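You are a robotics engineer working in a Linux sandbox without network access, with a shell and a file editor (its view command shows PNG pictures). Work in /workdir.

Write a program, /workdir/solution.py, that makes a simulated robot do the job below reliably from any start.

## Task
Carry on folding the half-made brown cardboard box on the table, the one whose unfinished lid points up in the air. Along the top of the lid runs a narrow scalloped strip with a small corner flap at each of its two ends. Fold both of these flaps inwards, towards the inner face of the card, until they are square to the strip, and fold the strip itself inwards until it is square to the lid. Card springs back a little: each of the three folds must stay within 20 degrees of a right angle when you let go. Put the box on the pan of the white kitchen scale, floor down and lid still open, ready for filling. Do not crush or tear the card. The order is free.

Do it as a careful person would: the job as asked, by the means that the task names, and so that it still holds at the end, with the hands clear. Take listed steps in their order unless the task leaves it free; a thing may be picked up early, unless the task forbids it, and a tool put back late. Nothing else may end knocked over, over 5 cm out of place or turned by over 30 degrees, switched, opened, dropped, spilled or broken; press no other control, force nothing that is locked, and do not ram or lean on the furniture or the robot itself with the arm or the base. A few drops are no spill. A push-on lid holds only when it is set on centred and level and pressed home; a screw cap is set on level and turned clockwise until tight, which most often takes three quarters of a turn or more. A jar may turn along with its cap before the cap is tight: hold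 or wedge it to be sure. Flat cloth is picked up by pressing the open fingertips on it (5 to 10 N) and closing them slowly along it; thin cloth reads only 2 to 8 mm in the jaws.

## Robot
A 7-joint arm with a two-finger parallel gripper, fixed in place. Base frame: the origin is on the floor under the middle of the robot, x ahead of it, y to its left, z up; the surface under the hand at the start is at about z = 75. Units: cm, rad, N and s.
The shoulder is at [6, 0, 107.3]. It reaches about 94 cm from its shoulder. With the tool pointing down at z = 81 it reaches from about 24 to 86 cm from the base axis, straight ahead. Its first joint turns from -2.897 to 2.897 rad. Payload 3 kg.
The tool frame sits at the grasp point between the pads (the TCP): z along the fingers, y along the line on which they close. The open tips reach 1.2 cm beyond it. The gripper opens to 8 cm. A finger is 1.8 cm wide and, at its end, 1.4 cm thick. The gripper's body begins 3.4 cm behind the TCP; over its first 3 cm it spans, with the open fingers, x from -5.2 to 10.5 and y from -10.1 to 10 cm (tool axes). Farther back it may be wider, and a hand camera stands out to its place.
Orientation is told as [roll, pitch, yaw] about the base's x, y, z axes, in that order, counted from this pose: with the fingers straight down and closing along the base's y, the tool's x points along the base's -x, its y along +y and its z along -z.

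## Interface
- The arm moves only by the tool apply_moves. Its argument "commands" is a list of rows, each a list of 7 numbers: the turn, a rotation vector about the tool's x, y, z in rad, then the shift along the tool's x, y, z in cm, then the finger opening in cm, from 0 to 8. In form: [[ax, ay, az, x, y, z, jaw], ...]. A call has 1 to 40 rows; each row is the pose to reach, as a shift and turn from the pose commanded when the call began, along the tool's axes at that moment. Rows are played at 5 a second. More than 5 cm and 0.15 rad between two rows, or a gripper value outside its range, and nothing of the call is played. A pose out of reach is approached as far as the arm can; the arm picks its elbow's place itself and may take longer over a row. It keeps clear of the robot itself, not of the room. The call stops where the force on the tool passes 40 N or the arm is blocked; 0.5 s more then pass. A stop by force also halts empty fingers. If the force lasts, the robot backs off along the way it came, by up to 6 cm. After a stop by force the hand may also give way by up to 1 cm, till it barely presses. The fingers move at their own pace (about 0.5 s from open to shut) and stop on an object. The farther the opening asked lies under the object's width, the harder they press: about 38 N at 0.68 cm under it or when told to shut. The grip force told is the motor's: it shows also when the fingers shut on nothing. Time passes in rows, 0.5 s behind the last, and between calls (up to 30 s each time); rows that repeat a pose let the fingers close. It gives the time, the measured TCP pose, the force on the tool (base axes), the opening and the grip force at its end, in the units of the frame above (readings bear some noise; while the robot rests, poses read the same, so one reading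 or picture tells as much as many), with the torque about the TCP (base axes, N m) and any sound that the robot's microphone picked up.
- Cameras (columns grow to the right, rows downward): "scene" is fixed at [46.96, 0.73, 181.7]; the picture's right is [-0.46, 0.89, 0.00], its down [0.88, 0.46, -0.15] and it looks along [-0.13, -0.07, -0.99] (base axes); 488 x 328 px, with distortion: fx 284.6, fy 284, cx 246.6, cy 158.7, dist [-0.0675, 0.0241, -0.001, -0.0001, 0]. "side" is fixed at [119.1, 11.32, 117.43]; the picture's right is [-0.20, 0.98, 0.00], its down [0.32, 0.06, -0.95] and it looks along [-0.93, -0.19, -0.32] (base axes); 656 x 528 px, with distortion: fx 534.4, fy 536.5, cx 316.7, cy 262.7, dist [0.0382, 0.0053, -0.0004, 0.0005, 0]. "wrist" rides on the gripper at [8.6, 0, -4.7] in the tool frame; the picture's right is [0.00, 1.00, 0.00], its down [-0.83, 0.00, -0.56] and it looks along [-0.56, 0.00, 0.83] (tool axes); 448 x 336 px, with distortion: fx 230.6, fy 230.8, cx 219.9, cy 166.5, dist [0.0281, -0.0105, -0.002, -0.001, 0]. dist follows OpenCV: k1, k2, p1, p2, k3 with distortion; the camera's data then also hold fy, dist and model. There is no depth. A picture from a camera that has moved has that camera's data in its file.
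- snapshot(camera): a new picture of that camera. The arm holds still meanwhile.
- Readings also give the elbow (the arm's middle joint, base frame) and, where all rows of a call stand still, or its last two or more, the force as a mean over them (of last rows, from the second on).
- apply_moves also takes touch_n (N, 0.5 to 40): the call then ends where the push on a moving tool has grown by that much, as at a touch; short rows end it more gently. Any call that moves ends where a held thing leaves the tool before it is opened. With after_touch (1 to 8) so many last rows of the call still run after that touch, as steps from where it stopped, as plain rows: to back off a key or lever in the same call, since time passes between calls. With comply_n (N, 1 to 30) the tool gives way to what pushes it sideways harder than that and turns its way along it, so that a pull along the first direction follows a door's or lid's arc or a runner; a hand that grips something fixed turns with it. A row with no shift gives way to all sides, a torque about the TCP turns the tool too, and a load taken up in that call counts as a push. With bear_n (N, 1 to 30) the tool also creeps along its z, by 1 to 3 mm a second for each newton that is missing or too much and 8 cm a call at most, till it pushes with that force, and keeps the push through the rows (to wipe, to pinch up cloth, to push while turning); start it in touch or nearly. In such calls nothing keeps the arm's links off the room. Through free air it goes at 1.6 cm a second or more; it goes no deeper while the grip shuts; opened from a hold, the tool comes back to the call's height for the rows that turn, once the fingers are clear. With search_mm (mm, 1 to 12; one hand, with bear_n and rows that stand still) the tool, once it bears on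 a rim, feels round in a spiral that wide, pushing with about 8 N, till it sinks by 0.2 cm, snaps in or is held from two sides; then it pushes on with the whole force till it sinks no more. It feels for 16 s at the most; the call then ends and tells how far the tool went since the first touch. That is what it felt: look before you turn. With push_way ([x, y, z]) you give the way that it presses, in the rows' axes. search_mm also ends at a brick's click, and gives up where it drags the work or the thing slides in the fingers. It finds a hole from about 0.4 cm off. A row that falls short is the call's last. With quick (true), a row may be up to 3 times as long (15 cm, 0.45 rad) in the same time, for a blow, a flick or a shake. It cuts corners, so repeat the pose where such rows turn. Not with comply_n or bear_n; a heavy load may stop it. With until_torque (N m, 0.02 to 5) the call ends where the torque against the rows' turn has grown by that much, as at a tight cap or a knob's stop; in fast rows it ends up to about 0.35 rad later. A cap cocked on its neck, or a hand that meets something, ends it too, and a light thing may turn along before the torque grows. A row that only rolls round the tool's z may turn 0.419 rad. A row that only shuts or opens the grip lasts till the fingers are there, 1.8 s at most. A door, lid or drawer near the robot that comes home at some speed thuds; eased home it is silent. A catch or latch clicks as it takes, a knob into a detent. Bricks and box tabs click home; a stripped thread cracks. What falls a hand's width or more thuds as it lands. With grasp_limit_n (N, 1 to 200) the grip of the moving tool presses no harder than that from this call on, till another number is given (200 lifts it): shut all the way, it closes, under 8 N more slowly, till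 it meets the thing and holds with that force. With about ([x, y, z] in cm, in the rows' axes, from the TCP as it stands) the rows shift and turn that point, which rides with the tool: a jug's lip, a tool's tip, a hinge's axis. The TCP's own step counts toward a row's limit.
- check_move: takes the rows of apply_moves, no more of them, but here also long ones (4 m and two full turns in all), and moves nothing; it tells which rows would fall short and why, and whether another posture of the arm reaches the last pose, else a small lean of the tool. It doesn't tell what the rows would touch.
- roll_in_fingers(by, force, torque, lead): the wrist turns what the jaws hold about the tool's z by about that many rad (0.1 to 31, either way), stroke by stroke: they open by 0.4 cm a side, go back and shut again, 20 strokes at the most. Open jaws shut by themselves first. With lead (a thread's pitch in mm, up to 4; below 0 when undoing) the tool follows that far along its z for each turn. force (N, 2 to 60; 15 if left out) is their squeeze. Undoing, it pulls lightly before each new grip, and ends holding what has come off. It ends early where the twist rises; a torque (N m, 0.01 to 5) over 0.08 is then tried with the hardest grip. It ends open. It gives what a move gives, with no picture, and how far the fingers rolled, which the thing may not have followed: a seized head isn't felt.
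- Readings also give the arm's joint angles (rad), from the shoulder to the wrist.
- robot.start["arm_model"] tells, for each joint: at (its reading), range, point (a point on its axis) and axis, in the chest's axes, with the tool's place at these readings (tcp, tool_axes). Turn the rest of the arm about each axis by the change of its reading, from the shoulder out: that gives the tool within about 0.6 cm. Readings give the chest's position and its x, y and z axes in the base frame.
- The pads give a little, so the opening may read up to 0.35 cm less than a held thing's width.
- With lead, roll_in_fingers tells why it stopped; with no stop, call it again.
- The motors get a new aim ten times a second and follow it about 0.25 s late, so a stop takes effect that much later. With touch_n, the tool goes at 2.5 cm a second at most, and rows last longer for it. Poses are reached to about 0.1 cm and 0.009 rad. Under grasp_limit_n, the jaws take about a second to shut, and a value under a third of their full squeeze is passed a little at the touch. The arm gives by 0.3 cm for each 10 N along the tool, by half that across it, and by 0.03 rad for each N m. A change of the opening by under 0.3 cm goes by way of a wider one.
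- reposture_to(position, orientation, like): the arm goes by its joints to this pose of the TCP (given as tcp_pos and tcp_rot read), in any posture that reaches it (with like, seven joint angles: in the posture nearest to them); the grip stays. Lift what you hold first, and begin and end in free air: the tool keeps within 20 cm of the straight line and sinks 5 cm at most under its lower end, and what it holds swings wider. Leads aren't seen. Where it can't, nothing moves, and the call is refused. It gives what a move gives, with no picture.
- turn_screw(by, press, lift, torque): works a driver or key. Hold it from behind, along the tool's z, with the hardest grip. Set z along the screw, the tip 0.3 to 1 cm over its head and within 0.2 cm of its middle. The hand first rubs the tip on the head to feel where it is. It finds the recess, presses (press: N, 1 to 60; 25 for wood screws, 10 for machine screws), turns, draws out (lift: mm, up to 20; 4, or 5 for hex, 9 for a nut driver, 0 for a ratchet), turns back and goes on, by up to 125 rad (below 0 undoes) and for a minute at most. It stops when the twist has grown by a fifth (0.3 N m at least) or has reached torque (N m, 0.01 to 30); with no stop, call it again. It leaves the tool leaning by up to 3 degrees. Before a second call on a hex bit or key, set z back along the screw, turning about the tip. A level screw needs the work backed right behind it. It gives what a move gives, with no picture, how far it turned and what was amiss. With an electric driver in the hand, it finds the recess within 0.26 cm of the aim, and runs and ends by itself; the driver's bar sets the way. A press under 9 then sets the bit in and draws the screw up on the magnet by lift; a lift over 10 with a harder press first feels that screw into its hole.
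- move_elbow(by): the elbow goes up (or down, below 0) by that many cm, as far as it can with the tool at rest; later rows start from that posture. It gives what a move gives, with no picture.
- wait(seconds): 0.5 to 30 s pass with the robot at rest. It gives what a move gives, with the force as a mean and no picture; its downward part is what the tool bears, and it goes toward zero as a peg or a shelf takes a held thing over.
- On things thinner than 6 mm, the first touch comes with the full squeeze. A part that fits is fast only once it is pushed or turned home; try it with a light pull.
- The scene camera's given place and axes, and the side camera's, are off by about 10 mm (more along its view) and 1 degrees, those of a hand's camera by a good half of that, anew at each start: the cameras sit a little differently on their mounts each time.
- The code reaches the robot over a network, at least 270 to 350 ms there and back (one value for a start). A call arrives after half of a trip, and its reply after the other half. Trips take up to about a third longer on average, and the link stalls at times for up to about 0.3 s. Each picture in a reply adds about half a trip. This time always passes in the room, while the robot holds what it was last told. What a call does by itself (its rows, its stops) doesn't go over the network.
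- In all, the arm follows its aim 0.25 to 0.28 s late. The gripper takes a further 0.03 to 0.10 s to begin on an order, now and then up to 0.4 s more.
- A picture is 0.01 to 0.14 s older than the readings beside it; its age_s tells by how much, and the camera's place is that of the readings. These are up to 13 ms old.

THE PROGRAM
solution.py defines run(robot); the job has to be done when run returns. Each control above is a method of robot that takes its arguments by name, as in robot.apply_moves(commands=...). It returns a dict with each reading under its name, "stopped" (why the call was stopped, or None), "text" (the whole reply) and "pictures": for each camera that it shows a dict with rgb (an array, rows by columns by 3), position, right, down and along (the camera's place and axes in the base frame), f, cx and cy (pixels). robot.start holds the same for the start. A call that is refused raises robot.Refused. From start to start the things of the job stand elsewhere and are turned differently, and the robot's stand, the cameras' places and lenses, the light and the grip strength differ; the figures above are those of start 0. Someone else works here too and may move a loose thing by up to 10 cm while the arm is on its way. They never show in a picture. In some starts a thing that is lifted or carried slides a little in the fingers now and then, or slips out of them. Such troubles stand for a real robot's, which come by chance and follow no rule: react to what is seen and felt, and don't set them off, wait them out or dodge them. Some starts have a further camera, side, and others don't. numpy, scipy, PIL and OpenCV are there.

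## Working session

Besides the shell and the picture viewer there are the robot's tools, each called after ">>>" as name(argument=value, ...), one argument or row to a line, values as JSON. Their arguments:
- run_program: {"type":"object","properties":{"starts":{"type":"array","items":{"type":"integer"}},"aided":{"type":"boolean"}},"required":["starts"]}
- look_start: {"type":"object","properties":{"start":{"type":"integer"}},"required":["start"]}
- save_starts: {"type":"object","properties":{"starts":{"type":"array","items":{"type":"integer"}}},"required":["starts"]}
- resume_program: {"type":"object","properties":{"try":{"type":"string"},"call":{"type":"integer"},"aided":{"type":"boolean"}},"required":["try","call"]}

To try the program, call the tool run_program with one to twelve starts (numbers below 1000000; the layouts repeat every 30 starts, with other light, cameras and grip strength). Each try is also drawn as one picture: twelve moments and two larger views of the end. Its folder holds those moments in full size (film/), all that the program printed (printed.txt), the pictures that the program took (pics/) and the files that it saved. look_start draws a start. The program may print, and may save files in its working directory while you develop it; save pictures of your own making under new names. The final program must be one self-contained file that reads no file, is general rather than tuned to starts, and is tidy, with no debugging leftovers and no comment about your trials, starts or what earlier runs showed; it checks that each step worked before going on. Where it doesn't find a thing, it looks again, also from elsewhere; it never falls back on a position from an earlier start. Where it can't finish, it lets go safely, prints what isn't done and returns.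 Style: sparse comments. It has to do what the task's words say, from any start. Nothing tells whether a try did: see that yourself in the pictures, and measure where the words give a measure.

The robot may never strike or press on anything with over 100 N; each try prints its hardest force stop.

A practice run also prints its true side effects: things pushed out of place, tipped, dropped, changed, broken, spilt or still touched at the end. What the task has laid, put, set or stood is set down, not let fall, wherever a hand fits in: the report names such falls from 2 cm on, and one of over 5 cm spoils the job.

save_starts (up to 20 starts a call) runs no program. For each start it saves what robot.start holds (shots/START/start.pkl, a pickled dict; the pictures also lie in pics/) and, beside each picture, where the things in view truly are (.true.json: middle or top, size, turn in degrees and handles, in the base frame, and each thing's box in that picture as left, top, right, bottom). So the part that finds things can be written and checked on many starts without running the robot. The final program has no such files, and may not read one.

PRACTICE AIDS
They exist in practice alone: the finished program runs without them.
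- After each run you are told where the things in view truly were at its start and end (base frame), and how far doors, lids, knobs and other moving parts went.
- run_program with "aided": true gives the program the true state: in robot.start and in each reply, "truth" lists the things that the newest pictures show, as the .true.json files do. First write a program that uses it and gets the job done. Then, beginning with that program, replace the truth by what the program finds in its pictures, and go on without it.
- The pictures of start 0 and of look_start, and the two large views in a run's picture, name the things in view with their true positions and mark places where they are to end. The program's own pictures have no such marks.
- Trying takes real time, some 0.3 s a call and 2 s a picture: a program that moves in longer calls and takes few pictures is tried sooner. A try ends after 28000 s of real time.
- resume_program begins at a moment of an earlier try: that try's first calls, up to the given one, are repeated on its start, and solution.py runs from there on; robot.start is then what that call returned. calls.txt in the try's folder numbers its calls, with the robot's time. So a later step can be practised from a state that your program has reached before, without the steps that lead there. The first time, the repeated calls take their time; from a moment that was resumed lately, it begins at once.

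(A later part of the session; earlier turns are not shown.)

```bash
cd /workdir; ls -la . dev; wc -l dev/*.py solution.py; cmp solution.py dev/final_v2.py && echo same; cat dev/mk.sh
```

```text
.:
total 92
drwxr-xr-x   7 agent agent  4096 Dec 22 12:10 .
drwxr-xr-x  22 root  root   4096 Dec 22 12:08 ..
drwxr-xr-x   3 agent agent  4096 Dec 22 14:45 dev
-rw-r--r--   1 agent agent   973 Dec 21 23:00 geo.py
drwxr-xr-x   2 agent agent  4096 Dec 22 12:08 pics
drwxr-xr-x 190 agent agent  4096 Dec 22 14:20 runs
drwxr-xr-x  32 agent agent  4096 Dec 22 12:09 shots
-rw-r--r--   1 agent agent 54534 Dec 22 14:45 solution.py
drwxr-xr-x   3 agent agent  4096 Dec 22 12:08 start0
-rw-r--r--   1 agent agent   857 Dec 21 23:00 summ.py

dev:
total 396
drwxr-xr-x 3 agent agent  4096 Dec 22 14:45 .
drwxr-xr-x 7 agent agent  4096 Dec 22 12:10 ..
-rw-r--r-- 1 agent agent  1194 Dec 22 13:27 10_base.py
-rw-r--r-- 1 agent agent  6422 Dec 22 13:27 20_arm.py
-rw-r--r-- 1 agent agent  2822 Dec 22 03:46 25_view.py
-rw-r--r-- 1 agent agent  5895 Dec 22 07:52 30_box.py
-rw-r--r-- 1 agent agent 11884 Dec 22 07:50 35_fit.py
-rw-r--r-- 1 agent agent  3733 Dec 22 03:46 40_scale.py
-rw-r--r-- 1 agent agent  9684 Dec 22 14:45 45_plan.py
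-rw-r--r-- 1 agent agent 13525 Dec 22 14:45 50_job.py
-rw-r--r-- 1 agent agent  5441 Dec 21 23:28 collect.py
-rw-r--r-- 1 agent agent  4535 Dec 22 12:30 dbg.py
-rw-r--r-- 1 agent agent  1149 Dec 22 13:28 exp.py
-rw-r--r-- 1 agent agent  2005 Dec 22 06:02 exp2.py
-rw-r--r-- 1 agent agent  1128 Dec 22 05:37 exp3.py
-rw-r--r-- 1 agent agent   576 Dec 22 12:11 expL.py
-rw-r--r-- 1 agent agent  1176 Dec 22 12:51 expS.py
-rw-r--r-- 1 agent agent  1128 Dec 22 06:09 expT.py
-rw-r--r-- 1 agent agent   957 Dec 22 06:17 expU.py
-rw-r--r-- 1 agent agent   765 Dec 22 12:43 expV.py
-rw-r--r-- 1 agent agent  1343 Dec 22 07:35 expstep.py
-rw-r--r-- 1 agent agent  1114 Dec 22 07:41 expstep2.py
-rw-r--r-- 1 agent agent  1426 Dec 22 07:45 expstep3.py
-rw-r--r-- 1 agent agent 54486 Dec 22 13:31 final_v1.py
-rw-r--r-- 1 agent agent 54534 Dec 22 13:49 final_v2.py
-rw-r--r-- 1 agent agent  1238 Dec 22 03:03 h1.py
-rw-r--r-- 1 agent agent  1212 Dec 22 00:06 ld.py
-rwxr-xr-x 1 agent agent   234 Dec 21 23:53 mk.sh
-rw-r--r-- 1 agent agent   423 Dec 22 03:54 mkexp.py
-rw-r--r-- 1 agent agent  1042 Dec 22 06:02 mkexp2.py
-rw-r--r-- 1 agent agent  1212 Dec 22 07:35 mkstep.py
-rw-r--r-- 1 agent agent  1620 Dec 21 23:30 mock.py
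drwxr-xr-x 2 agent agent  4096 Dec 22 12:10 old
-rw-r--r-- 1 agent agent   582 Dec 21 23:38 t1.py
-rw-r--r-- 1 agent agent   596 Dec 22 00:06 t10.py
-rw-r--r-- 1 agent agent  1020 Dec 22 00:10 t11.py
-rw-r--r-- 1 agent agent   735 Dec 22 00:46 t12.py
-rw-r--r-- 1 agent agent   508 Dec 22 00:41 t13.py
-rw-r--r-- 1 agent agent   313 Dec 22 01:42 t14.py
-rw-r--r-- 1 agent agent   840 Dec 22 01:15 t15.py
-rw-r--r-- 1 agent agent  1016 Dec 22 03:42 t16.py
-rw-r--r-- 1 agent agent  1907 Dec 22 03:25 t17.py
-rw-r--r-- 1 agent agent   829 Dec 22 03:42 t18.py
-rw-r--r-- 1 agent agent   907 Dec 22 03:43 t19.py
-rw-r--r-- 1 agent agent  1159 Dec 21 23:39 t2.py
-rw-r--r-- 1 agent agent  1171 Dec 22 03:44 t20.py
-rw-r--r-- 1 agent agent   682 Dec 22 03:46 t21.py
-rw-r--r-- 1 agent agent  1124 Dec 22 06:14 t22.py
-rw-r--r-- 1 agent agent  1056 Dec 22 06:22 t23.py
-rw-r--r-- 1 agent agent   662 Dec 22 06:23 t24.py
-rw-r--r-- 1 agent agent   351 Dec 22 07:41 t25.py
-rw-r--r-- 1 agent agent   913 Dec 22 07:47 t26.py
-rw-r--r-- 1 agent agent  1388 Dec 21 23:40 t3.py
-rw-r--r-- 1 agent agent   863 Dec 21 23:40 t4.py
-rw-r--r-- 1 agent agent   580 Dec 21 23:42 t5.py
-rw-r--r-- 1 agent agent  1033 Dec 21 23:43 t6.py
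-rw-r--r-- 1 agent agent   644 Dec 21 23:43 t7.py
-rw-r--r-- 1 agent agent   812 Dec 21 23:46 t8.py
-rw-r--r-- 1 agent agent   705 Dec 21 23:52 t9.py
-rw-r--r-- 1 agent agent   548 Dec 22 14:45 t_choice.py
-rw-r--r-- 1 agent agent   607 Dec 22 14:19 t_far.py
-rw-r--r-- 1 agent agent   429 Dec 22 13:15 t_stuck.py
    53 dev/10_base.py
   163 dev/20_arm.py
    50 dev/25_view.py
   134 dev/30_box.py
   230 dev/35_fit.py
    74 dev/40_scale.py
   189 dev/45_plan.py
   313 dev/50_job.py
    90 dev/collect.py
    72 dev/dbg.py
     9 dev/exp.py
    15 dev/exp2.py
    22 dev/exp3.py
    10 dev/expL.py
    23 dev/expS.py
    20 dev/expT.py
    18 dev/expU.py
    20 dev/expV.py
    18 dev/expstep.py
    15 dev/expstep2.py
    19 dev/expstep3.py
  1193 dev/final_v1.py
  1194 dev/final_v2.py
    17 dev/h1.py
    17 dev/ld.py
    12 dev/mkexp.py
    18 dev/mkexp2.py
    21 dev/mkstep.py
    23 dev/mock.py
    11 dev/t1.py
    12 dev/t10.py
    19 dev/t11.py
    14 dev/t12.py
    10 dev/t13.py
     6 dev/t14.py
    17 dev/t15.py
    16 dev/t16.py
    29 dev/t17.py
    15 dev/t18.py
    17 dev/t19.py
    17 dev/t2.py
    21 dev/t20.py
    10 dev/t21.py
    14 dev/t22.py
    18 dev/t23.py
    10 dev/t24.py
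     6 dev/t25.py
    12 dev/t26.py
    24 dev/t3.py
    15 dev/t4.py
    10 dev/t5.py
    14 dev/t6.py
    14 dev/t7.py
    13 dev/t8.py
    10 dev/t9.py
    11 dev/t_choice.py
    10 dev/t_far.py
     9 dev/t_stuck.py
  1194 solution.py
  5650 total
same
#!/bin/bash
cd /workdir/dev
if [ "$1" = dbg ]; then cat [1-5][0-9]_*.py dbg.py > ../solution.py; else cat [1-5][0-9]_*.py > ../solution.py; fi
python3 -c "compile(open('/workdir/solution.py').read(),'s','exec')"; wc -l ../solution.py
```

```bash
cd /workdir/dev; cat 45_plan.py; cat t_choice.py; echo; cat /tmp/before.txt; echo; cat /tmp/after.txt
```

```text
# ---------------------------------------------------------------- paths of the hand

SQUARE = deg(90)
SPRING_BACK = deg(13)
LID_GIVE = deg(4)
PRESSED = deg([-8.5, 16, 91])
FOLDED = deg([-12, 13, 84])
HAND_HALF = 10.1
CARRY_HEIGHT, CARRY_TILT = TABLE + 3.0, deg(13)


def leaning_out(place, lean):
    """The way down, leant away from the shoulder for more reach."""
    return np.sin(lean) * level(bearing(place - SHOULDER)) - np.cos(lean) * UP


def view_pose(centre, heading, out):
    """The wrist camera 40 cm above the centre and `out` cm aside; far away, the tool leans outwards."""
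    way = centre - SHOULDER
    R = turn((bearing(way) + heading) * UP) @ TOOL_DOWN
    p = centre + (out - 8.6) * R[:, 0] + 35.3 * UP
    lean = turn(np.cross(level(bearing(way)), UP) * np.clip((np.hypot(*way[:2]) - 55) / 55, 0, 0.4))
    pivot = centre + 15 * UP
    return within_reach((pivot + lean @ (p - pivot), lean @ R))


def overhang(box):
    """How far the top of the lid leans out behind the box."""
    return (panel_frames(box)["back"][0] - panel_frames(box)["strip"][0]) @ box_axes(box)[:, 0]


def righting_paths(box):
    """From behind, ease the top of the lid forward with the shut fingers till it stands over the back wall."""
    def pose(share, flip, lean, back=0.0, lift=0.0):
        origin, across, along = panel_frames(changed(box, WALL, box[WALL] + share * swing))["strip"]
        # The hand's body has to clear an upright strip; a sloping one would turn the push downwards.
        rise = np.clip(STRIP_WIDTH * across[2] - 3.6 + 9 * lean, -1.2, -0.5 if box[STRIP] > deg(40) else 2.0)
        tip = origin + rise * (across / across[2] if rise > 0 else UP) - (0.9 + back) * level(box[YAW])
        z = leaning_out(origin, lean)
        return tip - 1.2 * z + lift * UP, tool_axes(z, flip * along)

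    swing = np.arcsin(np.clip((overhang(box) - 0.6) / (HEIGHT + LID_LENGTH), 0, 1))
    return [[pose(0, flip, lean, 2.5, 6), pose(0, flip, lean, 2.5), pose(0, flip, lean, 0.6)]
            + [pose(share, flip, lean) for share in np.linspace(0, 1, 20)]
            + [pose(1, flip, lean, back) for back in np.linspace(0.4, 2.4, 6)]
            for lean in (0, 0.15) for flip in (1, -1)]


def raising_paths(box):
    """Pinch the strip of a fallen lid and draw it up round the foot of its wall.

    The light box slides on the way, so a level pull follows, till the wall is sure to stand.
    """
    def pose(share, flip, lean):
        angles = (1 - share) * box[WALL:STRIP] + share * deg([-11, 0])
        origin, _, along = panel_frames(changed(box, [WALL, LID], angles))["strip"]
        across = np.sin(share * lean) * ahead + np.cos(share * lean) * UP
        return origin + 1.8 * across, tool_axes(-across, flip * np.cross(across, along))

    ahead = level(box[YAW])
    aside = 0.5 * STRIP_WIDTH * np.sin(box[WALL:FLAP_L].sum()) * ahead
    return [[shifted(pose(0, flip, lean), aside + lift * UP) for lift in (12, 0)]
            + [pose(share, flip, lean) for share in np.linspace(0.025, 1, 40)]
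            + [shifted(pose(1, flip, lean), pull * ahead) for pull in np.linspace(0.6, 13, 20)]
            for lean in (0.75, 0.5) for flip in (1, -1)]


def flap_paths(box, side):
    """Come down along the crease, pinch the flap, and swing it past square and back."""
    def pose(angle, flip, slant, height, lift):
        origin, across, along = panel_frames(changed(box, FLAP[side], angle))["flap", side]
        z = np.sin(slant) * across - np.cos(slant) * along
        return origin + height * along + 2.9 * across + lift * UP, tool_axes(z, flip * np.cross(across, along))

    start = box[FLAP[side]]
    beyond = SPRING_BACK * np.sign(SQUARE - start)
    angles = [start, *np.linspace(start, SQUARE + beyond, 28), *np.linspace(SQUARE + beyond, SQUARE, 4), SQUARE, SQUARE]
    # The slight lift keeps the lid taut, so that it does not buckle.
    lifts = [0.5] * 31 + [0.4, 0.25, 0.1, 0.0]
    return [[pose(start, flip, slant, 7.5, 0), pose(start, flip, slant, 3.0, 0)]
            + [pose(angle, flip, slant, 3.0, lift) for angle, lift in zip(angles, lifts)]
            for slant in (0, 0.25, -0.25) for flip in (1, -1)]


def strip_paths(box):
    """Lay the shut fingertips on the strip's free edge and follow its arc down, as the lid bows forward.

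    The last bit of the press gives the lid's crease a slight set, which balances the lid on its wall.
    """
    def pose(angles, flip, lean, lift=0.0):
        origin, across, along = panel_frames(changed(box, [WALL, LID, STRIP], angles))["strip"]
        tip, z = origin + STRIP_WIDTH * across - 0.25 * level(box[YAW]), leaning_out(origin, lean)
        # Closing along the crease, the fingers can't catch the edge in the groove between them.
        return tip - 1.2 * z + lift * UP, tool_axes(z, flip * along)

    start, square = box[WALL:FLAP_L], [box[WALL], box[LID] + LID_GIVE, PRESSED[2]]
    end = PRESSED + max(square[1] - PRESSED[1], 0) * np.array([-0.64, 1, 0])
    stages = [*np.linspace(start, square, 18), *np.linspace(square, end, 5)]
    return [[pose(start, flip, lean, lift) for lift in (5.0, 0.7)] + [pose(angles, flip, lean) for angles in stages]
            for lean in (0, 0.15) for flip in (1, -1)]


def fold_paths(box, joint):
    if joint == STRIP:
        return strip_paths(box)
    # For more reach, the pinch on a flap may bend the strip back by as much as it springs.
    return [path for back in (0, SPRING_BACK)
            for path in flap_paths(changed(box, STRIP, box[STRIP] - back), 1 if joint == FLAP_R else -1)]


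def grip_height(box):
    """Low on the wall, to keep hold of a box that slides; but the wrist needs room above a raised strip."""
    return HEIGHT - (2.6 if box[STRIP] > deg(60) else 1.0)


def wall_grip(box, flip):
    """The hand's pose on the middle of the front wall."""
    ex, _, ez = box_axes(box).T
    return box[:3] + HALF_DEPTH * ex + grip_height(box) * ez, tool_axes(-ez, flip * ex)


def way_in(box, flip, spare=0.0, least=(0.0, 0.0)):
    """Down in front of the wall and onto it, leaning away from the strip as far as that overhangs.

    Near full stretch, the hand keeps to the nearer end of the wall, and then passes closer to the strip.
    """
    def path(far, aside):
        near = min(far, 3.0)
        leant = turn(np.clip((far - 4.4) / 12, 0, 0.21) * ey) @ axes
        steps = np.maximum([(20.6, far), (4.6, far), (4.3, near), (0.2, near), (0.2, near), (0, 0)], least)
        places = steps @ [ez, ex] + np.outer([1, 1, 1, 1, 1, 0], aside * np.sign((SHOULDER - grip) @ ey) * ey)
        return list(zip(grip + places, [axes, leant, leant, leant, axes, axes]))

    (grip, axes), (ex, ey, ez) = wall_grip(box, flip), box_axes(box).T
    origin, across, _ = panel_frames(box)["strip"]
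    clear = (origin + STRIP_WIDTH * across - grip) @ ex + HAND_HALF + 2.8 + spare
    paths = [path(clear, 0)] + [path(clear - closer, 5) for closer in (0, 0.6, 1.2, 1.8)]
    return next((poses for poses in paths if max(map(stretch, poses)) < FULL_STRETCH - 0.8), paths[-1])


def way_out(box, flip, hand):
    """The way in backwards, from where the hand is; the lid may have come forward meanwhile."""
    out, _, up = (hand - wall_grip(box, flip)[0]) @ box_axes(box)
    return way_in(box, flip, 2.0, (up, out))[::-1]


def standing(box, place, yaw, tilt=0.0):
    """The box at that place, tipped forward on its front edge by `tilt`."""
    ahead = level(yaw)
    centre = place + HALF_DEPTH * ((1 - np.cos(tilt)) * ahead + np.sin(tilt) * UP)
    return changed(box, [X, Y, Z, YAW, ROLL, PITCH], [*centre, yaw, *(tilt * np.cross(UP, ahead))[:2]])


class Carry:
    """The way to the scale. The box goes tipped forward, so that a jolt does not throw its lid back.

    `first` is the share of the swing that is done on the spot, to bring the front wall nearer.
    """

    def __init__(self, box, goal, flip, swing, first):
        def held(way, height, turned, tilt):
            place = [*(box[:2] + way * (goal[:2] - box[:2])), height]
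            return wall_grip(standing(box, np.array(place), box[YAW] + turned * swing, tilt), flip)

        self.flip, self.entry = flip, way_in(box, flip)
        self.arrival = standing(box, np.array([*goal[:2], CARRY_HEIGHT]), goal[YAW], CARRY_TILT)
        free = 0.2 + (PAN if tipped(box) else box[Z])
        self.lift = [held(0, free, turned, 0) for turned in np.linspace(0, first, 1 + int(16 * first * abs(swing)))]
        self.lift += [held(0, free, first, tilt) for tilt in np.linspace(0, CARRY_TILT, 8)[1:]]
        self.across = [held(way, CARRY_HEIGHT, min(1, first + way / 0.7 * (1 - first)), CARRY_TILT)
                       for way in np.linspace(0, 1, 15)]
        self.path = self.entry + self.lift + self.across + way_out(goal, flip, wall_grip(goal, flip)[0])


def carries(box, scale, folds):
    """Ways to stand the box square on the scale, best first: the folds should stay in reach there."""
    options = []
    for quarter in range(4):
        goal = standing(box, pan_centre(scale), scale[2] + quarter * SQUARE)
        far_folds = sum(not any(feasible(path, 1.5) for path in fold_paths(goal, joint)) for joint in folds)
        short = wrap(goal[YAW] - box[YAW])
        for swing, flip, first in product((short, short - np.copysign(2 * np.pi, short)), (-1, 1), (0, 0.5)):
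            if abs(swing) < 4.4:
                # With flip 1 a knob on the arm's wrist points at the strip.
                cost = 10 * far_folds + 3 * (flip == 1) + quarter % 2 + abs(swing) / np.pi + 4 * first
                options.append((cost, Carry(box, goal, flip, swing, first)))
    return [carry for _, carry in sorted(options, key=lambda option: option[0])]
exec(open('ld.py').read())
out=[]
for n in range(30):
    d,T,b=shot(n)
    p=T.get('kitchen scale pan')
    if p is None: out.append(f'{n} noscale'); continue
    sc=np.array([*p['top'][:2],deg(p['yaw']-90)])
    b=changed(b,[WALL,LID,STRIP,FLAP_L,FLAP_R],deg([-12,16,83,90,90]))
    c=[c for c in carries(b,sc,{STRIP}) if feasible(c.path)]
    out.append(f'{n} '+(' '.join(f"{np.degrees(wrap(k.arrival[YAW])):.0f}/{k.flip}/{len(k.lift)}/{max(map(stretch,k.path)):.1f}" for k in c[:2]) or 'none'))
open(sys.argv[1],'w').write('\n'.join(out)+'\n')

0 0/-1/8/67.6 -180/-1/8/45.9
1 -135/-1/8/54.4 -45/-1/8/61.4
2 90/-1/8/66.8 -90/-1/8/62.4
3 -135/-1/8/47.6 45/-1/8/69.3
4 135/-1/8/65.6 -135/-1/8/57.3
5 135/-1/8/63.3 -45/-1/8/58.2
6 none
7 -135/-1/8/53.7 -45/-1/8/60.7
8 -90/-1/8/65.0 0/-1/8/64.1
9 -135/-1/8/51.7 -45/-1/8/57.7
10 45/-1/8/63.1 135/-1/8/55.1
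11 45/-1/8/70.0 135/-1/8/58.9
12 45/-1/8/62.4 135/-1/8/54.6
13 45/-1/8/62.3 -45/-1/8/49.5
14 45/-1/8/71.4 135/-1/8/61.3
15 -135/-1/8/59.6 135/-1/8/67.5
16 -135/-1/8/59.5 -45/-1/8/64.8
17 45/-1/8/63.5 -135/-1/8/58.4
18 -135/-1/8/59.9 -45/-1/8/59.9
19 0/-1/8/69.5 -180/-1/8/49.9
20 -135/-1/8/61.5 -45/-1/8/65.1
21 -135/-1/8/46.2 45/-1/8/67.6
22 45/-1/8/63.4 135/-1/8/54.1
23 -135/-1/8/54.5 45/-1/8/71.6
24 -45/-1/8/60.4 135/-1/8/67.9
25 -45/-1/8/65.4 -135/1/8/61.1
26 135/-1/8/65.5 -45/-1/8/64.9
27 -135/1/8/38.9 45/1/8/60.0
28 45/-1/8/66.8 -135/-1/8/55.1
29 -135/-1/8/58.4 -45/-1/8/64.6

0 0/-1/8/67.6 -180/-1/8/45.9
1 -135/-1/8/54.4 45/-1/8/71.9
2 90/-1/8/66.8 -90/-1/8/62.4
3 -135/-1/8/47.6 45/-1/8/69.3
4 45/-1/8/70.8 135/-1/8/65.6
5 45/-1/8/69.7 135/-1/8/63.3
6 -90/-1/23/70.4 -180/-1/30/71.2
7 45/-1/8/71.2 -135/-1/8/53.7
8 90/-1/8/70.5 -90/-1/8/65.0
9 -135/-1/8/51.7 45/-1/8/69.2
10 45/-1/8/63.1 135/-1/8/55.1
11 45/-1/8/70.0 135/-1/8/58.9
12 45/-1/8/62.4 135/-1/8/54.6
13 45/-1/8/62.3 -45/-1/8/49.5
14 45/-1/8/70.7 135/-1/8/61.3
15 -135/-1/8/59.6 135/-1/8/67.5
16 -135/-1/8/59.5 -45/-1/8/64.8
17 45/-1/8/63.5 -135/-1/8/58.4
18 45/-1/8/69.4 -135/-1/8/59.9
19 0/-1/8/69.5 -180/-1/8/49.9
20 -135/-1/8/61.5 -45/-1/8/65.1
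21 -135/-1/8/46.2 45/-1/8/67.6
22 45/-1/8/63.4 135/-1/8/54.1
23 -135/-1/8/54.5 45/-1/8/69.5
24 -45/-1/8/60.4 135/-1/8/67.9
25 -45/-1/8/65.4 135/-1/8/71.1
26 45/-1/8/71.8 135/-1/8/65.5
27 -135/1/8/38.9 45/1/8/60.0
28 45/-1/8/66.8 -135/-1/8/55.1
29 -135/-1/8/58.4 -45/-1/8/64.6
```

```bash
cd /workdir/dev; cat 10_base.py 20_arm.py 50_job.py
```

```text
"""Fold the corner flaps and the top strip of the box's lid, then set the box on the kitchen scale.

Units are cm and rad. The box frame has its origin in the middle of the floor, x towards the
front wall and z up; the lid rises from the back wall.
"""
from itertools import product

import cv2
import numpy as np
from scipy import ndimage
from scipy.spatial.transform import Rotation

TABLE = 75.0
UP = np.array([0.0, 0.0, 1.0])
deg = np.radians


class Setback(Exception):
    """A step went wrong; the hand is to get clear and the scene is to be looked at anew."""


class FellShort(Setback):
    """The arm could not follow a move from the posture that it is in."""


class OutOfReach(Exception):
    """The arm can't do the step where the box now stands."""


def turn(vector):
    return Rotation.from_rotvec(np.asarray(vector, float)).as_matrix()


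def rotvec(matrix):
    return Rotation.from_matrix(matrix).as_rotvec()


def unit(v):
    return np.asarray(v, float) / np.linalg.norm(v)


def wrap(angle):
    return (angle + np.pi) % (2 * np.pi) - np.pi


def level(angle):
    return np.array([np.cos(angle), np.sin(angle), 0.0])


def bearing(v):
    return np.arctan2(v[1], v[0])


# ---------------------------------------------------------------- the arm

TOOL_DOWN = np.diag([-1.0, 1.0, -1.0])
SHOULDER = np.array([6.0, 0.0, 107.3])
HEADING_MID, HEADING_SPAN = 0.785, 2.862
FULL_STRETCH = 71.5
CLEAR = TABLE + 32.0
CARD_READING = 0.015


def tool_axes(z, y):
    z = unit(z)
    y = unit(y - (y @ z) * z)
    return np.column_stack([np.cross(y, z), y, z])


def to_polar(pose):
    """Radius, bearing, height, heading within the last joint's range, and tilt."""
    p, R = pose
    axis = np.cross(-UP, R[:, 2])
    tilt = axis * np.arccos(np.clip(-R[2, 2], -1, 1)) / max(np.linalg.norm(axis), 1e-9)
    way = p - SHOULDER
    yaw = bearing((turn(-tilt) @ R @ TOOL_DOWN)[:, 0])
    heading = wrap(yaw - bearing(way) - HEADING_MID) + HEADING_MID
    return np.array([np.hypot(way[0], way[1]), bearing(way), p[2], heading, tilt[0], tilt[1]])


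def from_polar(v):
    p = SHOULDER * [1, 1, 0] + v[0] * level(v[1]) + v[2] * UP
    return p, turn([v[4], v[5], 0]) @ turn((v[1] + v[3]) * UP) @ TOOL_DOWN


def wrist_room(poses):
    """How far the last joint stays from its stops along a path; below 0 if it can't follow."""
    headings = np.unwrap([to_polar(pose)[3] for pose in poses])
    return HEADING_SPAN - np.abs(headings - HEADING_MID).max()


def stretch(pose):
    """Distance from the shoulder to the arm's wrist."""
    p, R = pose
    way = p - 20.7 * R[:, 2] - SHOULDER
    along = way @ R[:, 2]
    return np.hypot(along, np.linalg.norm(way - along * R[:, 2]) - 8.8)


def within_reach(pose):
    polar = to_polar(pose)
    polar[0] = max(polar[0], 26.0)
    while stretch(from_polar(polar)) > FULL_STRETCH - 1.5:
        polar[0] -= 0.5
    return from_polar(polar)


def feasible(path, spare=0.0):
    return wrist_room(path) > 0.15 and max(map(stretch, path)) < FULL_STRETCH + 1 - spare


def shifted(pose, by):
    return pose[0] + by, pose[1]


class Arm:
    def __init__(self, robot):
        self.robot = robot
        self.read(robot.start)
        self.jaw = float(np.clip(round(self.width), 0, 8))
        self.holding = False

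    def read(self, reply):
        self.pose = (np.array(reply["tcp_pos"], float),
                     Rotation.from_euler("xyz", reply["tcp_rot"]).as_matrix() @ TOOL_DOWN)
        self.width = reply["grip_width"]

    def call(self, control, **arguments):
        try:
            reply = control(**arguments)
        except self.robot.Refused as refusal:
            raise Setback(f"a call was refused ({refusal})")
        self.read(reply)
        self.holding &= "left the tool" not in (reply["stopped"] or "")
        if reply["stopped"] and not ("touch_n" in arguments and "force" in reply["stopped"]):
            raise Setback(f"a move was stopped ({reply['stopped']})")
        return reply

    def row(self, pose):
        p, R = self.pose
        return [*map(float, rotvec(R.T @ pose[1])), *map(float, R.T @ (pose[0] - p)), self.jaw]

    def follow(self, poses, step=4.0, swing=0.13, touch=None):
        """Move through the poses. Returns True if the move ended at a touch."""
        todo, (p, R) = [], self.pose
        for q, Q in poses:
            w = rotvec(R.T @ Q)
            n = max(1, int(np.ceil(max(np.linalg.norm(q - p) / step, np.linalg.norm(w) / swing))))
            todo += [(p + (q - p) * i / n, R @ turn(w * i / n)) for i in range(1, n + 1)]
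            p, R = q, Q
        while todo:
            rows = []
            while todo and len(rows) < 40 and (not rows or np.linalg.norm(rows[-1][:3]) < 2.8):
                last = todo.pop(0)
                rows.append(self.row(last))
            if self.call(self.robot.apply_moves, commands=rows, **({"touch_n": touch} if touch else {}))["stopped"]:
                return True
            if np.linalg.norm(self.pose[0] - last[0]) > 1.0 or np.linalg.norm(self.row(last)[:3]) > 0.08:
                raise FellShort("a move fell short")
        return False

    def grip(self, opening):
        self.jaw = float(opening)
        for _ in range(3):
            self.call(self.robot.apply_moves, commands=[[0, 0, 0, 0, 0, 0, self.jaw]])
            if abs(self.width - opening) < 0.3:
                self.holding = opening == 0 and self.width > CARD_READING
                return
        raise Setback(f"the fingers stopped at {self.width} cm")

    def swing(self, pose):
        """Go by the joints, into the plain posture with the elbow on top."""
        radius, way, _, heading = to_polar(pose)[:4]
        angles = Rotation.from_matrix(pose[1] @ TOOL_DOWN).as_euler("xyz")
        like = np.array([way, (radius - 48) / 35, 0, 2.0, 0, 1.2, -heading])
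        self.call(self.robot.reposture_to, position=pose[0].tolist(), orientation=angles.tolist(), like=like.tolist())

    def travel(self, goal, jaw):
        """Go to the goal above everything on the table."""
        a, b = to_polar(self.pose), to_polar(goal)
        a[2], b[2] = max(a[2], CLEAR), max(b[2], CLEAR)
        if self.pose[0][2] < CLEAR - 0.5:
            risen = within_reach(from_polar(a))
            try:
                self.follow([risen])
            except FellShort:
                self.swing(risen)
        legs = 1 + int(abs(b[1] - a[1]) / 0.8)
        for leg in range(1, legs + 1):
            self.swing(within_reach(from_polar(a + (b - a) * leg / legs)))
        if jaw != self.jaw or np.linalg.norm(goal[0] - self.pose[0]) > 0.3:
            self.jaw = float(jaw)
            self.follow([goal])

    def reaches(self, poses):
        rows, before = [self.row(pose) for pose in poses], np.zeros(3)
        for row in rows:
            # Turns of more than half a circle must not flip to the short way round.
            w = np.array(row[:3])
            before = min(w, w - 2 * np.pi * unit(w + 1e-9), key=lambda option: np.linalg.norm(option - before))
            row[:3] = map(float, before)
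        try:
            return "fall short" not in self.robot.check_move(commands=rows)["text"]
        except self.robot.Refused:
            return False

    def choose(self, paths, jaw):
        """Go to the start of the first of the paths that the arm can follow, and return that path."""
        for path in filter(feasible, paths):
            try:
                self.travel(path[0], jaw)
            except Setback:
                continue
            if self.reaches(path[1:-1:1 + len(path) // 30] + path[-1:]):
                return path
        raise OutOfReach


# ---------------------------------------------------------------- the job

FOLDS = FLAP_R, FLAP_L, STRIP
RAISING, RIGHTING, PLACING = "raising", "righting", "placing"
TASKS = {RAISING: "raising the lid, which has fallen back", FLAP_R: "folding the right corner flap square",
         FLAP_L: "folding the left corner flap square", STRIP: "folding the strip square",
         PLACING: "putting the box on the scale's pan"}
NEAR_SPREAD = np.array([2, 2, 0.05, 0.2, 0.005, 0.005, *deg([1, 1, 1.5, 2, 2, 1, 1])])
WORKSPACE = np.array([35.0, 0.0])
ROUNDS, TRIES_PER_STEP = 40, 9


class NotFound(Exception):
    pass


class Job:
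    def __init__(self, robot):
        self.robot, self.arm = robot, Arm(robot)
        self.mount, self.mount_information = NO_ERROR, np.diag(MOUNT_SPREAD ** -2.0)
        self.box = self.scale = None
        self.views = []

    # ---- looking

    def view(self, camera="wrist"):
        picture = self.robot.snapshot(camera=camera)["pictures"][camera]
        return View(picture, self.arm.width if camera == "wrist" else None)

    def overviews(self, with_start):
        """One picture of the table after another, each with its camera's mount error."""
        if with_start:
            yield View(self.robot.start["pictures"]["scene"]), NO_ERROR
        for camera in ("scene", "side"):
            if camera in self.robot.start["pictures"]:
                yield self.view(camera), NO_ERROR
        for way in (-0.8, 0.0, 0.8):
            self.arm.travel(from_polar([32.0, way, TABLE + 48, 0, 0, 0]), jaw=8)
            yield self.view("scene"), NO_ERROR
            yield self.view(), self.mount

    def look_round(self, centre, out):
        poses = [view_pose(centre, heading, out) for heading in (-1.2, 0.8, 2.8)]
        views = []
        for pose in poses[::-1] if to_polar(self.arm.pose)[3] > HEADING_MID else poses:
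            self.arm.travel(pose, jaw=8)
            views.append(self.view())
        return views

    def box_guesses(self):
        known = self.box
        if known is not None:
            yield known
        shape = half_made(0, 0, 0) if known is None else changed(known, [Z, WALL], [TABLE, deg(-11)])
        for view, mount in self.overviews(known is None):
            found = [pair for option in ([shape] if known is None else [shape, fallen(shape)])
                     for pair in rough_boxes([view], mount, option, WORKSPACE, 90, 8) if pair[1] > 0.2]
            if found:
                yield max(found, key=lambda pair: pair[1])[0]

    def survey(self):
        """Measure the box afresh, from three sides. The first time also calibrates the camera."""
        first = self.box is None
        for guess in self.box_guesses():
            for _ in range(3):
                views = self.look_round(middle(guess), 14)
                box, mount, information = fit_box(views, guess, FLAT_SPREAD if first else LOOSE_SPREAD,
                                                  self.mount, self.mount_information)
                matches = [outline_match(view, box, mount) for view in views]
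                if min(matches) > 0.62 and np.linalg.norm(middle(box) - middle(guess)) < 6:
                    self.box, self.views = box, views
                    if first:
                        self.mount = mount
                        self.mount_information = np.linalg.inv(2 * np.linalg.inv(information)[13:, 13:])
                    return
                if max(matches) < 0.45:
                    break
                guess = box
        raise NotFound("the box can't be made out")

    def confirm_box(self):
        """Make sure, from where the hand is, that the box still stands as it was measured."""
        view = self.view()
        box, mount, _ = refine([view], self.box, NEAR_SPREAD, self.mount, self.mount_information, [20, 12, 7, 4], [])
        shift = np.linalg.norm(placed(box)[:, 0] - placed(self.box)[:, 0], axis=1).max()
        if shift > 0.9 or outline_match(view, box, mount, 5) < 0.45:
            raise Setback("the box is not where it was")

    def scale_in(self, views, guess):
        """The scale as the views show it near the guess, or None."""
        masks = [scale_mask(view, self.mount, self.box) for view in views]
        for scale, agreed in find_scales(views, self.mount, self.box, guess, 14, 5)[:1]:
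            if agreed > max(0.47 * scale_match(views, masks, scale, self.mount)[1], 10):
                return scale
        return None

    def scale_guesses(self):
        if self.scale is not None:
            yield self.scale
        for view, mount in self.overviews(self.scale is None):
            for scale, agreed in find_scales([view], mount, None, WORKSPACE, 75, 10)[:1]:
                if agreed > 21:
                    yield scale

    def locate_scale(self):
        for guess in self.scale_guesses():
            scale = self.scale_in(self.look_round(pan_centre(guess), 20), guess)
            if scale is not None:
                self.scale = scale
                return
            if guess is self.scale and self.box[Z] > TABLE + 0.6 and np.linalg.norm(self.box[:2] - guess[:2]) < 10:
                return  # The box stands on it and hides it.
        raise NotFound("the scale can't be made out")

    def scale_is_under(self, box):
        """Whether the end of the scale shows beside the held box, where it should."""
        views = [self.view()]
        masks = [scale_mask(views[0], self.mount, box)]
        agreed, seen = max(scale_match(views, masks, self.scale + [x, y, 0], self.mount)
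                           for x in (-0.6, 0, 0.6) for y in (-0.6, 0, 0.6))
        return seen < 5 or agreed > 0.35 * seen

    # ---- handling

    def approach(self, poses):
        if self.arm.follow(poses, step=1.5, touch=3.0):
            raise Setback("the hand met something on its way in")

    def pinch(self):
        self.arm.grip(0)
        if not self.arm.holding:
            raise Setback("the fingers shut on nothing")

    def let_go(self):
        arm = self.arm
        arm.grip(max(arm.jaw, 3))
        arm.follow([shifted(arm.pose, -5 * arm.pose[1][:, 2])], step=2)

    def raise_lid(self):
        arm = self.arm
        path = arm.choose(raising_paths(self.box), jaw=7)
        self.confirm_box()
        try:
            self.approach(path[1:2])
            self.pinch()
            self.box = changed(self.box, [WALL, LID, STRIP], deg([-11, 5, 35]))
            self.box[:3] += 6 * level(self.box[YAW])
            arm.follow(path[2:])
        finally:
            self.let_go()

    def right_lid(self):
        """The back wall is not locked: leaning back, it would fall over when the box is handled."""
        arm = self.arm
        path = arm.choose(righting_paths(self.box), jaw=0)
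        self.confirm_box()
        try:
            self.approach(path[1:3])
            arm.follow(path[3:])
        finally:
            arm.follow([shifted(arm.pose, 6 * UP)], step=1.5)

    def fold_flap(self, joint):
        arm = self.arm
        path = arm.choose(fold_paths(self.box, joint), jaw=5)
        self.confirm_box()
        try:
            self.approach(path[1:2])
            self.confirm_box()
            self.pinch()
            self.box = changed(self.box, joint, SQUARE)
            arm.follow(path[2:])
        finally:
            self.let_go()

    def fold_strip(self):
        arm = self.arm
        path = arm.choose(fold_paths(self.box, STRIP), jaw=0)
        self.confirm_box()
        try:
            self.box = changed(self.box, [WALL, LID, STRIP], FOLDED)
            arm.follow(path[1:], step=1.5)
        finally:
            arm.follow([shifted(arm.pose, 6 * UP)], step=1)

    def in_hand(self, flip):
        """Place, yaw and tilt of the box, as the hand's pose tells them."""
        p, R = self.arm.pose
        yaw = bearing(flip * R[:, 1])
        return p + grip_height(self.box) * R[:, 2] - HALF_DEPTH * level(yaw), yaw, np.arcsin(-R[:, 2] @ level(yaw))

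    def set_down(self, height, flip):
        """Lower the box till its front edge touches, as it should at `height`, and ease it level."""
        arm = self.arm
        for end, step in ((height + 1.0, 0.4), (TABLE - 0.4, 0.12)):
            drop = self.in_hand(flip)[0][2] - end
            if drop > 0 and arm.follow([shifted(arm.pose, -drop * UP)], step=step, touch=2.5):
                break
        place, yaw, tilt = self.in_hand(flip)
        arm.follow([wall_grip(standing(self.box, place + 0.2 * UP, yaw, angle), flip)
                    for angle in np.linspace(tilt, 0, 10)], touch=5.0)

    def release(self, height, flip):
        arm = self.arm
        try:
            if arm.holding:
                self.set_down(height, flip)
        finally:
            place, yaw, tilt = self.in_hand(flip)
            self.box, held = (standing(self.box, changed(place, Z, height), yaw, angle) for angle in (0, tilt))
            arm.grip(8)
            # A box that has slid hangs on the hand by its strip, till the hand sinks back.
            if place[2] > height + 0.8:
                arm.follow([wall_grip(held, flip)], step=0.4, touch=2.5)
            arm.follow(way_out(held, flip, arm.pose[0]), step=2)

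    def carry_over(self, carry):
        """Lift the box and bring it over the scale; where that fails, take it back to where it stood."""
        arm = self.arm
        width = arm.width
        arm.follow(carry.lift + carry.across[:1], step=0.5, swing=0.065)
        if arm.width < width - 0.025:
            raise Setback("the box slid in the fingers")
        touched = arm.follow(carry.across[1:], step=2, swing=0.05, touch=2.0)
        if touched or not self.scale_is_under(carry.arrival):
            reached = np.argmin([np.linalg.norm(arm.row(pose)[:6]) for pose in carry.across])
            way_back = [shifted(pose, 0.5 * UP) for pose in carry.across[:reached][::-1]]
            arm.follow(way_back, step=2, swing=0.05, touch=6.0)
            raise Setback("the box met something on its way" if touched else "the scale is not where it was")

    def place(self):
        arm = self.arm
        self.locate_scale()
        options = carries(self.box, self.scale, {STRIP, *self.open_folds()})
        path = arm.choose([carry.path for carry in options], jaw=8)
        carry = next(carry for carry in options if carry.path is path)
        self.confirm_box()
        height = TABLE if tipped(self.box) else self.box[Z]
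        try:
            self.approach(carry.entry[1:2])
            self.confirm_box()
            self.approach(carry.entry[2:])
            self.pinch()
            self.carry_over(carry)
            height = PAN
        finally:
            if arm.jaw == 0:
                self.release(height, carry.flip)
            else:
                arm.follow(way_out(self.box, carry.flip, arm.pose[0]), step=2)

    # ---- the order of work

    def on_pan(self):
        box = self.box
        if self.scale is None or abs(box[Z] - PAN) > 0.7 or tipped(box):
            return False
        scale = self.scale_in(self.views, self.scale)
        self.scale = self.scale if scale is None else scale
        return np.linalg.norm(box[:2] - self.scale[:2]) < 2.5

    def open_folds(self):
        """Flaps are best put right before the strip comes down."""
        strip_down = self.box[STRIP] > deg(60)
        limits = {joint: deg(16 if strip_down else 9) for joint in FOLDS} | {STRIP: deg(12)}
        return [joint for joint in FOLDS if abs(self.box[joint] - SQUARE) > limits[joint]]

    def open_steps(self):
        if self.box[WALL] < deg(-45):
            return [RAISING]
        if tipped(self.box):
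            return [PLACING] + self.open_folds()
        steps = self.open_folds() + [PLACING] * (not self.on_pan())
        folded = changed(self.box, [WALL, LID, STRIP], FOLDED)
        if not any(feasible(way_in(folded, flip), 1.5) for flip in (1, -1)):
            steps.sort(key=lambda step: step == STRIP)  # The folded strip would bar the way to the front wall.
        return [RIGHTING] * int(overhang(self.box) > (2.0 if steps == [PLACING] else 2.9)) + steps

    def work(self):
        """Look, do the next open step, and look again. Returns the steps that are not done."""
        actions = {RAISING: self.raise_lid, RIGHTING: self.right_lid, FLAP_R: lambda: self.fold_flap(FLAP_R),
                   FLAP_L: lambda: self.fold_flap(FLAP_L), STRIP: self.fold_strip, PLACING: self.place}
        tries, too_far = dict.fromkeys(actions, 0), set()
        steps = list(actions)
        for _ in range(ROUNDS):
            try:
                self.survey()
                steps = self.open_steps()
                step = next((step for step in steps if tries[step] < TRIES_PER_STEP and step not in too_far), None)
                if step is None:
                    break
                tries[step] += 1
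                actions[step]()
                if step == PLACING:
                    too_far.clear()
            except OutOfReach:
                too_far |= {step, STRIP} if step in FOLDS else {step}
            except Setback as setback:
                print(f"Looking again, as {setback}.")
            except NotFound as trouble:
                print(f"Stopping, as {trouble}.")
                break
        return [step for step in steps if step != RIGHTING]


def run(robot):
    steps = Job(robot).work()
    for step in steps:
        print(f"Not done: {TASKS[step]}.")
    if not steps:
        print("Done: the three folds are square and the box stands on the scale.")
```

```bash
cd /workdir/dev; cat [1-5][0-9]_*.py > /tmp/cur.py; diff final_v2.py /tmp/cur.py; cat dbg.py; cat ld.py; cat t_far.py
```

```text
810c810,814
<     return strip_paths(box) if joint == STRIP else flap_paths(box, 1 if joint == FLAP_R else -1)
---
>     if joint == STRIP:
>         return strip_paths(box)
>     # For more reach, the pinch on a flap may bend the strip back by as much as it springs.
>     return [path for back in (0, SPRING_BACK)
>             for path in flap_paths(changed(box, STRIP, box[STRIP] - back), 1 if joint == FLAP_R else -1)]
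825c829,839
<     """Down in front of the wall and onto it, leaning away from the strip as far as that overhangs."""
---
>     """Down in front of the wall and onto it, leaning away from the strip as far as that overhangs.
> 
>     Near full stretch, the hand keeps to the nearer end of the wall, and then passes closer to the strip.
>     """
>     def path(far, aside):
>         near = min(far, 3.0)
>         leant = turn(np.clip((far - 4.4) / 12, 0, 0.21) * ey) @ axes
>         steps = np.maximum([(20.6, far), (4.6, far), (4.3, near), (0.2, near), (0.2, near), (0, 0)], least)
>         places = steps @ [ez, ex] + np.outer([1, 1, 1, 1, 1, 0], aside * np.sign((SHOULDER - grip) @ ey) * ey)
>         return list(zip(grip + places, [axes, leant, leant, leant, axes, axes]))
> 
828,832c842,844
<     far = (origin + STRIP_WIDTH * across - grip) @ ex + HAND_HALF + 2.8 + spare
<     near = min(far, 3.0)
<     leant = turn(np.clip((far - 4.4) / 12, 0, 0.21) * ey) @ axes
<     steps = np.maximum([(20.6, far), (4.6, far), (4.3, near), (0.2, near), (0.2, near), (0, 0)], least)
<     return [(grip + up * ez + out * ex, R) for (up, out), R in zip(steps, [axes, leant, leant, leant, axes, axes])]
---
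>     clear = (origin + STRIP_WIDTH * across - grip) @ ex + HAND_HALF + 2.8 + spare
>     paths = [path(clear, 0)] + [path(clear - closer, 5) for closer in (0, 0.6, 1.2, 1.8)]
>     return next((poses for poses in paths if max(map(stretch, poses)) < FULL_STRETCH - 0.8), paths[-1])
1158c1170
<         if not any(feasible(way_in(folded, flip), 1.0) for flip in (1, -1)):
---
>         if not any(feasible(way_in(folded, flip), 1.5) for flip in (1, -1)):


import pickle, time, sys
np.set_printoptions(precision=2, suppress=True, linewidth=200)
class Rec:
    def __init__(s, robot):
        s.r = robot; s.start = robot.start; s.Refused = robot.Refused; s.T = {}; s.log = []; s.n = 0; s.last = None; s.o = robot.start; s.note(robot.start, 'start'); s.job = None
    def note(s, o, name):
        for t in o.get('truth') or []: s.T[t['name']] = dict(t, n=s.n)
        if 't' in o: s.o = o
        if s.T:
            cur = np.array([*s.T.get('half-folded box', {}).get('centre', [0, 0, 0]), *s.T.get('kitchen scale pan', {}).get('top', [0, 0, 0])])
            if s.last is not None and np.abs(cur - s.last).max() > 1.5 and s.o.get('grip_width', 8) > 1: print('  # moved', s.n, name, 't', s.o.get('t'), s.last, '->', cur, 'tcp', s.o.get('tcp_pos'))
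            s.last = cur
        for line in (o.get('text') or '').split('\n'):
            if any(w in line.lower() for w in ('sound', 'heard', 'crack', 'crush', 'thud')): print('  # text', s.n, line[:160])
        if name == 'apply_moves' and np.linalg.norm(o['wrist_force']) > 3.5: print('  # force', s.n, o['wrist_force'], o['wrist_torque'])
        if o.get('stopped') and 'as much as was asked' not in o['stopped']: print('  # stopped', s.n, 't', o.get('t'), o['stopped'], 'w', o.get('grip_width'))
        return o
    def __getattr__(s, n):
        def call(**k):
            s.n += 1
            o = s.note(getattr(s.r, n)(**k), n)
            if n == 'snapshot':
                j = s.job; fr = sys._getframe(2)
                s.log.append(dict(n=s.n, tag=fr.f_code.co_name + '<' + fr.f_back.f_code.co_name + '<' + fr.f_back.f_back.f_code.co_name, cam=k['camera'], pic=o['pictures'][k['camera']], pose=j.arm.pose, width=j.arm.width,
                                  box=s.box(), scale=s.scale(), est=j.box, est_scale=j.scale, mount=j.mount, MI=j.mount_information))
            if n == 'check_move' and 'fall short' in o['text']: print('  # check', o['text'][:150])
            return o
        return call
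    def scale(s):
        p = s.T.get('kitchen scale pan')
        return p and np.array([*p['top'][:2], deg(p['yaw'] - 90)])
    def box(s):
        T = s.T
        if 'half-folded box' not in T: return None
        b = T['half-folded box']; g = lambda n, d: T[n]['now'] if n in T else d
        return np.array([*b['centre'], deg(b['yaw']), 0, 0, *deg([g('back wall', 79.5) - 90, g('lid panel', 0), g('front lid skirt', 30), g('left lid corner flap', 10), g('right lid corner flap', 10), g('left lid skirt', 0), g('right lid skirt', 0)])])
def _show(b): return '%s yaw %.0f tilt %s ang %s' % (b[:3].round(1), np.degrees(wrap(b[3])), np.degrees(b[4:6]).round(0), np.degrees(b[6:11]).round(0))
def _hook(name, after):
    plain = getattr(Job, name)
    def f(self, *a):
        try: out = plain(self, *a)
        except Exception as e:
            after(self, a, e); raise
        after(self, a, out); return out
    setattr(Job, name, f)
def _survey(j, a, out):
    if isinstance(out, Exception): return
    t = j.robot.box(); e = ''
    if t is not None: d = j.box - t; e = 'err %.1f %.0f' % (np.abs(d[:3]).max(), np.abs(np.degrees(d[8:11])).max())
    print('S', j.robot.n, *np.degrees(j.box[6:11]).round().astype(int), e, 'TIPPED' * int(tipped(j.box)), 'm %.2f' % min(outline_match(v, j.box, j.mount) for v in j.views))
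_hook('survey', _survey)
_hook('pinch', lambda j, a, o: j.arm.width < .03 and print('  pinch', j.robot.n, j.arm.width))
_hook('locate_scale', lambda j, a, o: print('  scale', j.robot.n, None if j.scale is None or j.robot.scale() is None else np.linalg.norm((j.scale - j.robot.scale())[:2]).round(1)))
_hook('set_down', lambda j, a, o: print('  down', j.robot.n, j.arm.pose[0][2].round(2), 'flip', a[1], o))
_hook('scale_is_under', lambda j, a, o: print('  hover', j.robot.n, o, j.robot.T and (j.robot.T['half-folded box']['tilt'], j.robot.T['half-folded box']['foot_top_z']), j.robot.o['grip_width'], j.robot.o['finger_force']))
_plain_run = run
def run(robot):
    r = Rec(robot); init = Job.__init__
    def f(self, robot): init(self, robot); r.job = self
    Job.__init__ = f
    try: _plain_run(r)
    finally:
        Job.__init__ = init
        pickle.dump(dict(start=dict(robot.start), log=r.log), open('rec.pkl', 'wb'))
_rec_init = Rec.__init__
def _init(s, robot):
    _rec_init(s, robot)
    if 'scene' not in (robot.start.get('pictures') or {}):
        o = s.note(robot.snapshot(camera='scene'), 's'); s.start = dict(robot.wait(seconds=.5), pictures=o['pictures'])
Rec.__init__ = _init
import pickle, json, glob, sys, os, numpy as np, cv2
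np.set_printoptions(precision=2, suppress=True, linewidth=200)
for f in sorted(glob.glob('/workdir/dev/[1-5][0-9]_*.py')): exec(compile(open(f).read(), f, 'exec'))
def shot(n):
    d = pickle.load(open(f'/workdir/shots/{n}/start.pkl', 'rb')); T = {}
    for f in glob.glob(f'/workdir/shots/{n}/pics/*.true.json'):
        for t in json.load(open(f))['things']: T[t['name']] = t
    b = T['half-folded box']; v = np.array(T['right lid corner flap']['handles'][0]) - T['left lid corner flap']['handles'][0]
    yaw = deg(b['yaw']); yaw += np.clip(wrap(bearing(v) - np.pi / 2 - yaw), -.008, .008)
    return d, T, half_made(*b['centre'][:2], yaw)
def rec(name): return pickle.load(open(glob.glob(f'/workdir/runs/{name}/rec.pkl')[0], 'rb'))
def save(ims, cols, name='/tmp/a.png'):
    ims = [np.clip(i, 0, 255).astype(np.uint8) for i in ims]; ims = [np.dstack([i] * 3) if i.ndim == 2 else i for i in ims]
    h, w = ims[0].shape[:2]; ims = [cv2.resize(i, (w, h)) for i in ims]
    while len(ims) % cols: ims.append(np.zeros_like(ims[0]))
    cv2.imwrite(name, np.vstack([np.hstack(ims[i:i + cols]) for i in range(0, len(ims), cols)])[..., ::-1])
M0 = np.zeros(6)
exec(open('ld.py').read())
for n in range(30):
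    try: d,T,b=shot(n)
    except Exception as e: print(n,'no',type(e).__name__); continue
    r=np.linalg.norm((b[:3]-SHOULDER)[:2])
    if r<52: continue
    righted, folded = changed(b, [WALL, LID], deg([-5, 5])), changed(b, [WALL, LID, STRIP], FOLDED)
    ch = [fold_paths(righted, j) for j in FOLDS] + [[way_in(folded, f, 1.0) for f in (1, -1)]]
    st=[round(min([max(map(stretch,p)) for p in ps if wrist_room(p)>.15]+[99]),1) for ps in ch]
    print(n, round(r,1), too_far_out(b), *st, [bool(feasible(way_in(b,f)+[drawn_nearer(b,f)])) for f in (-1,1)])
```

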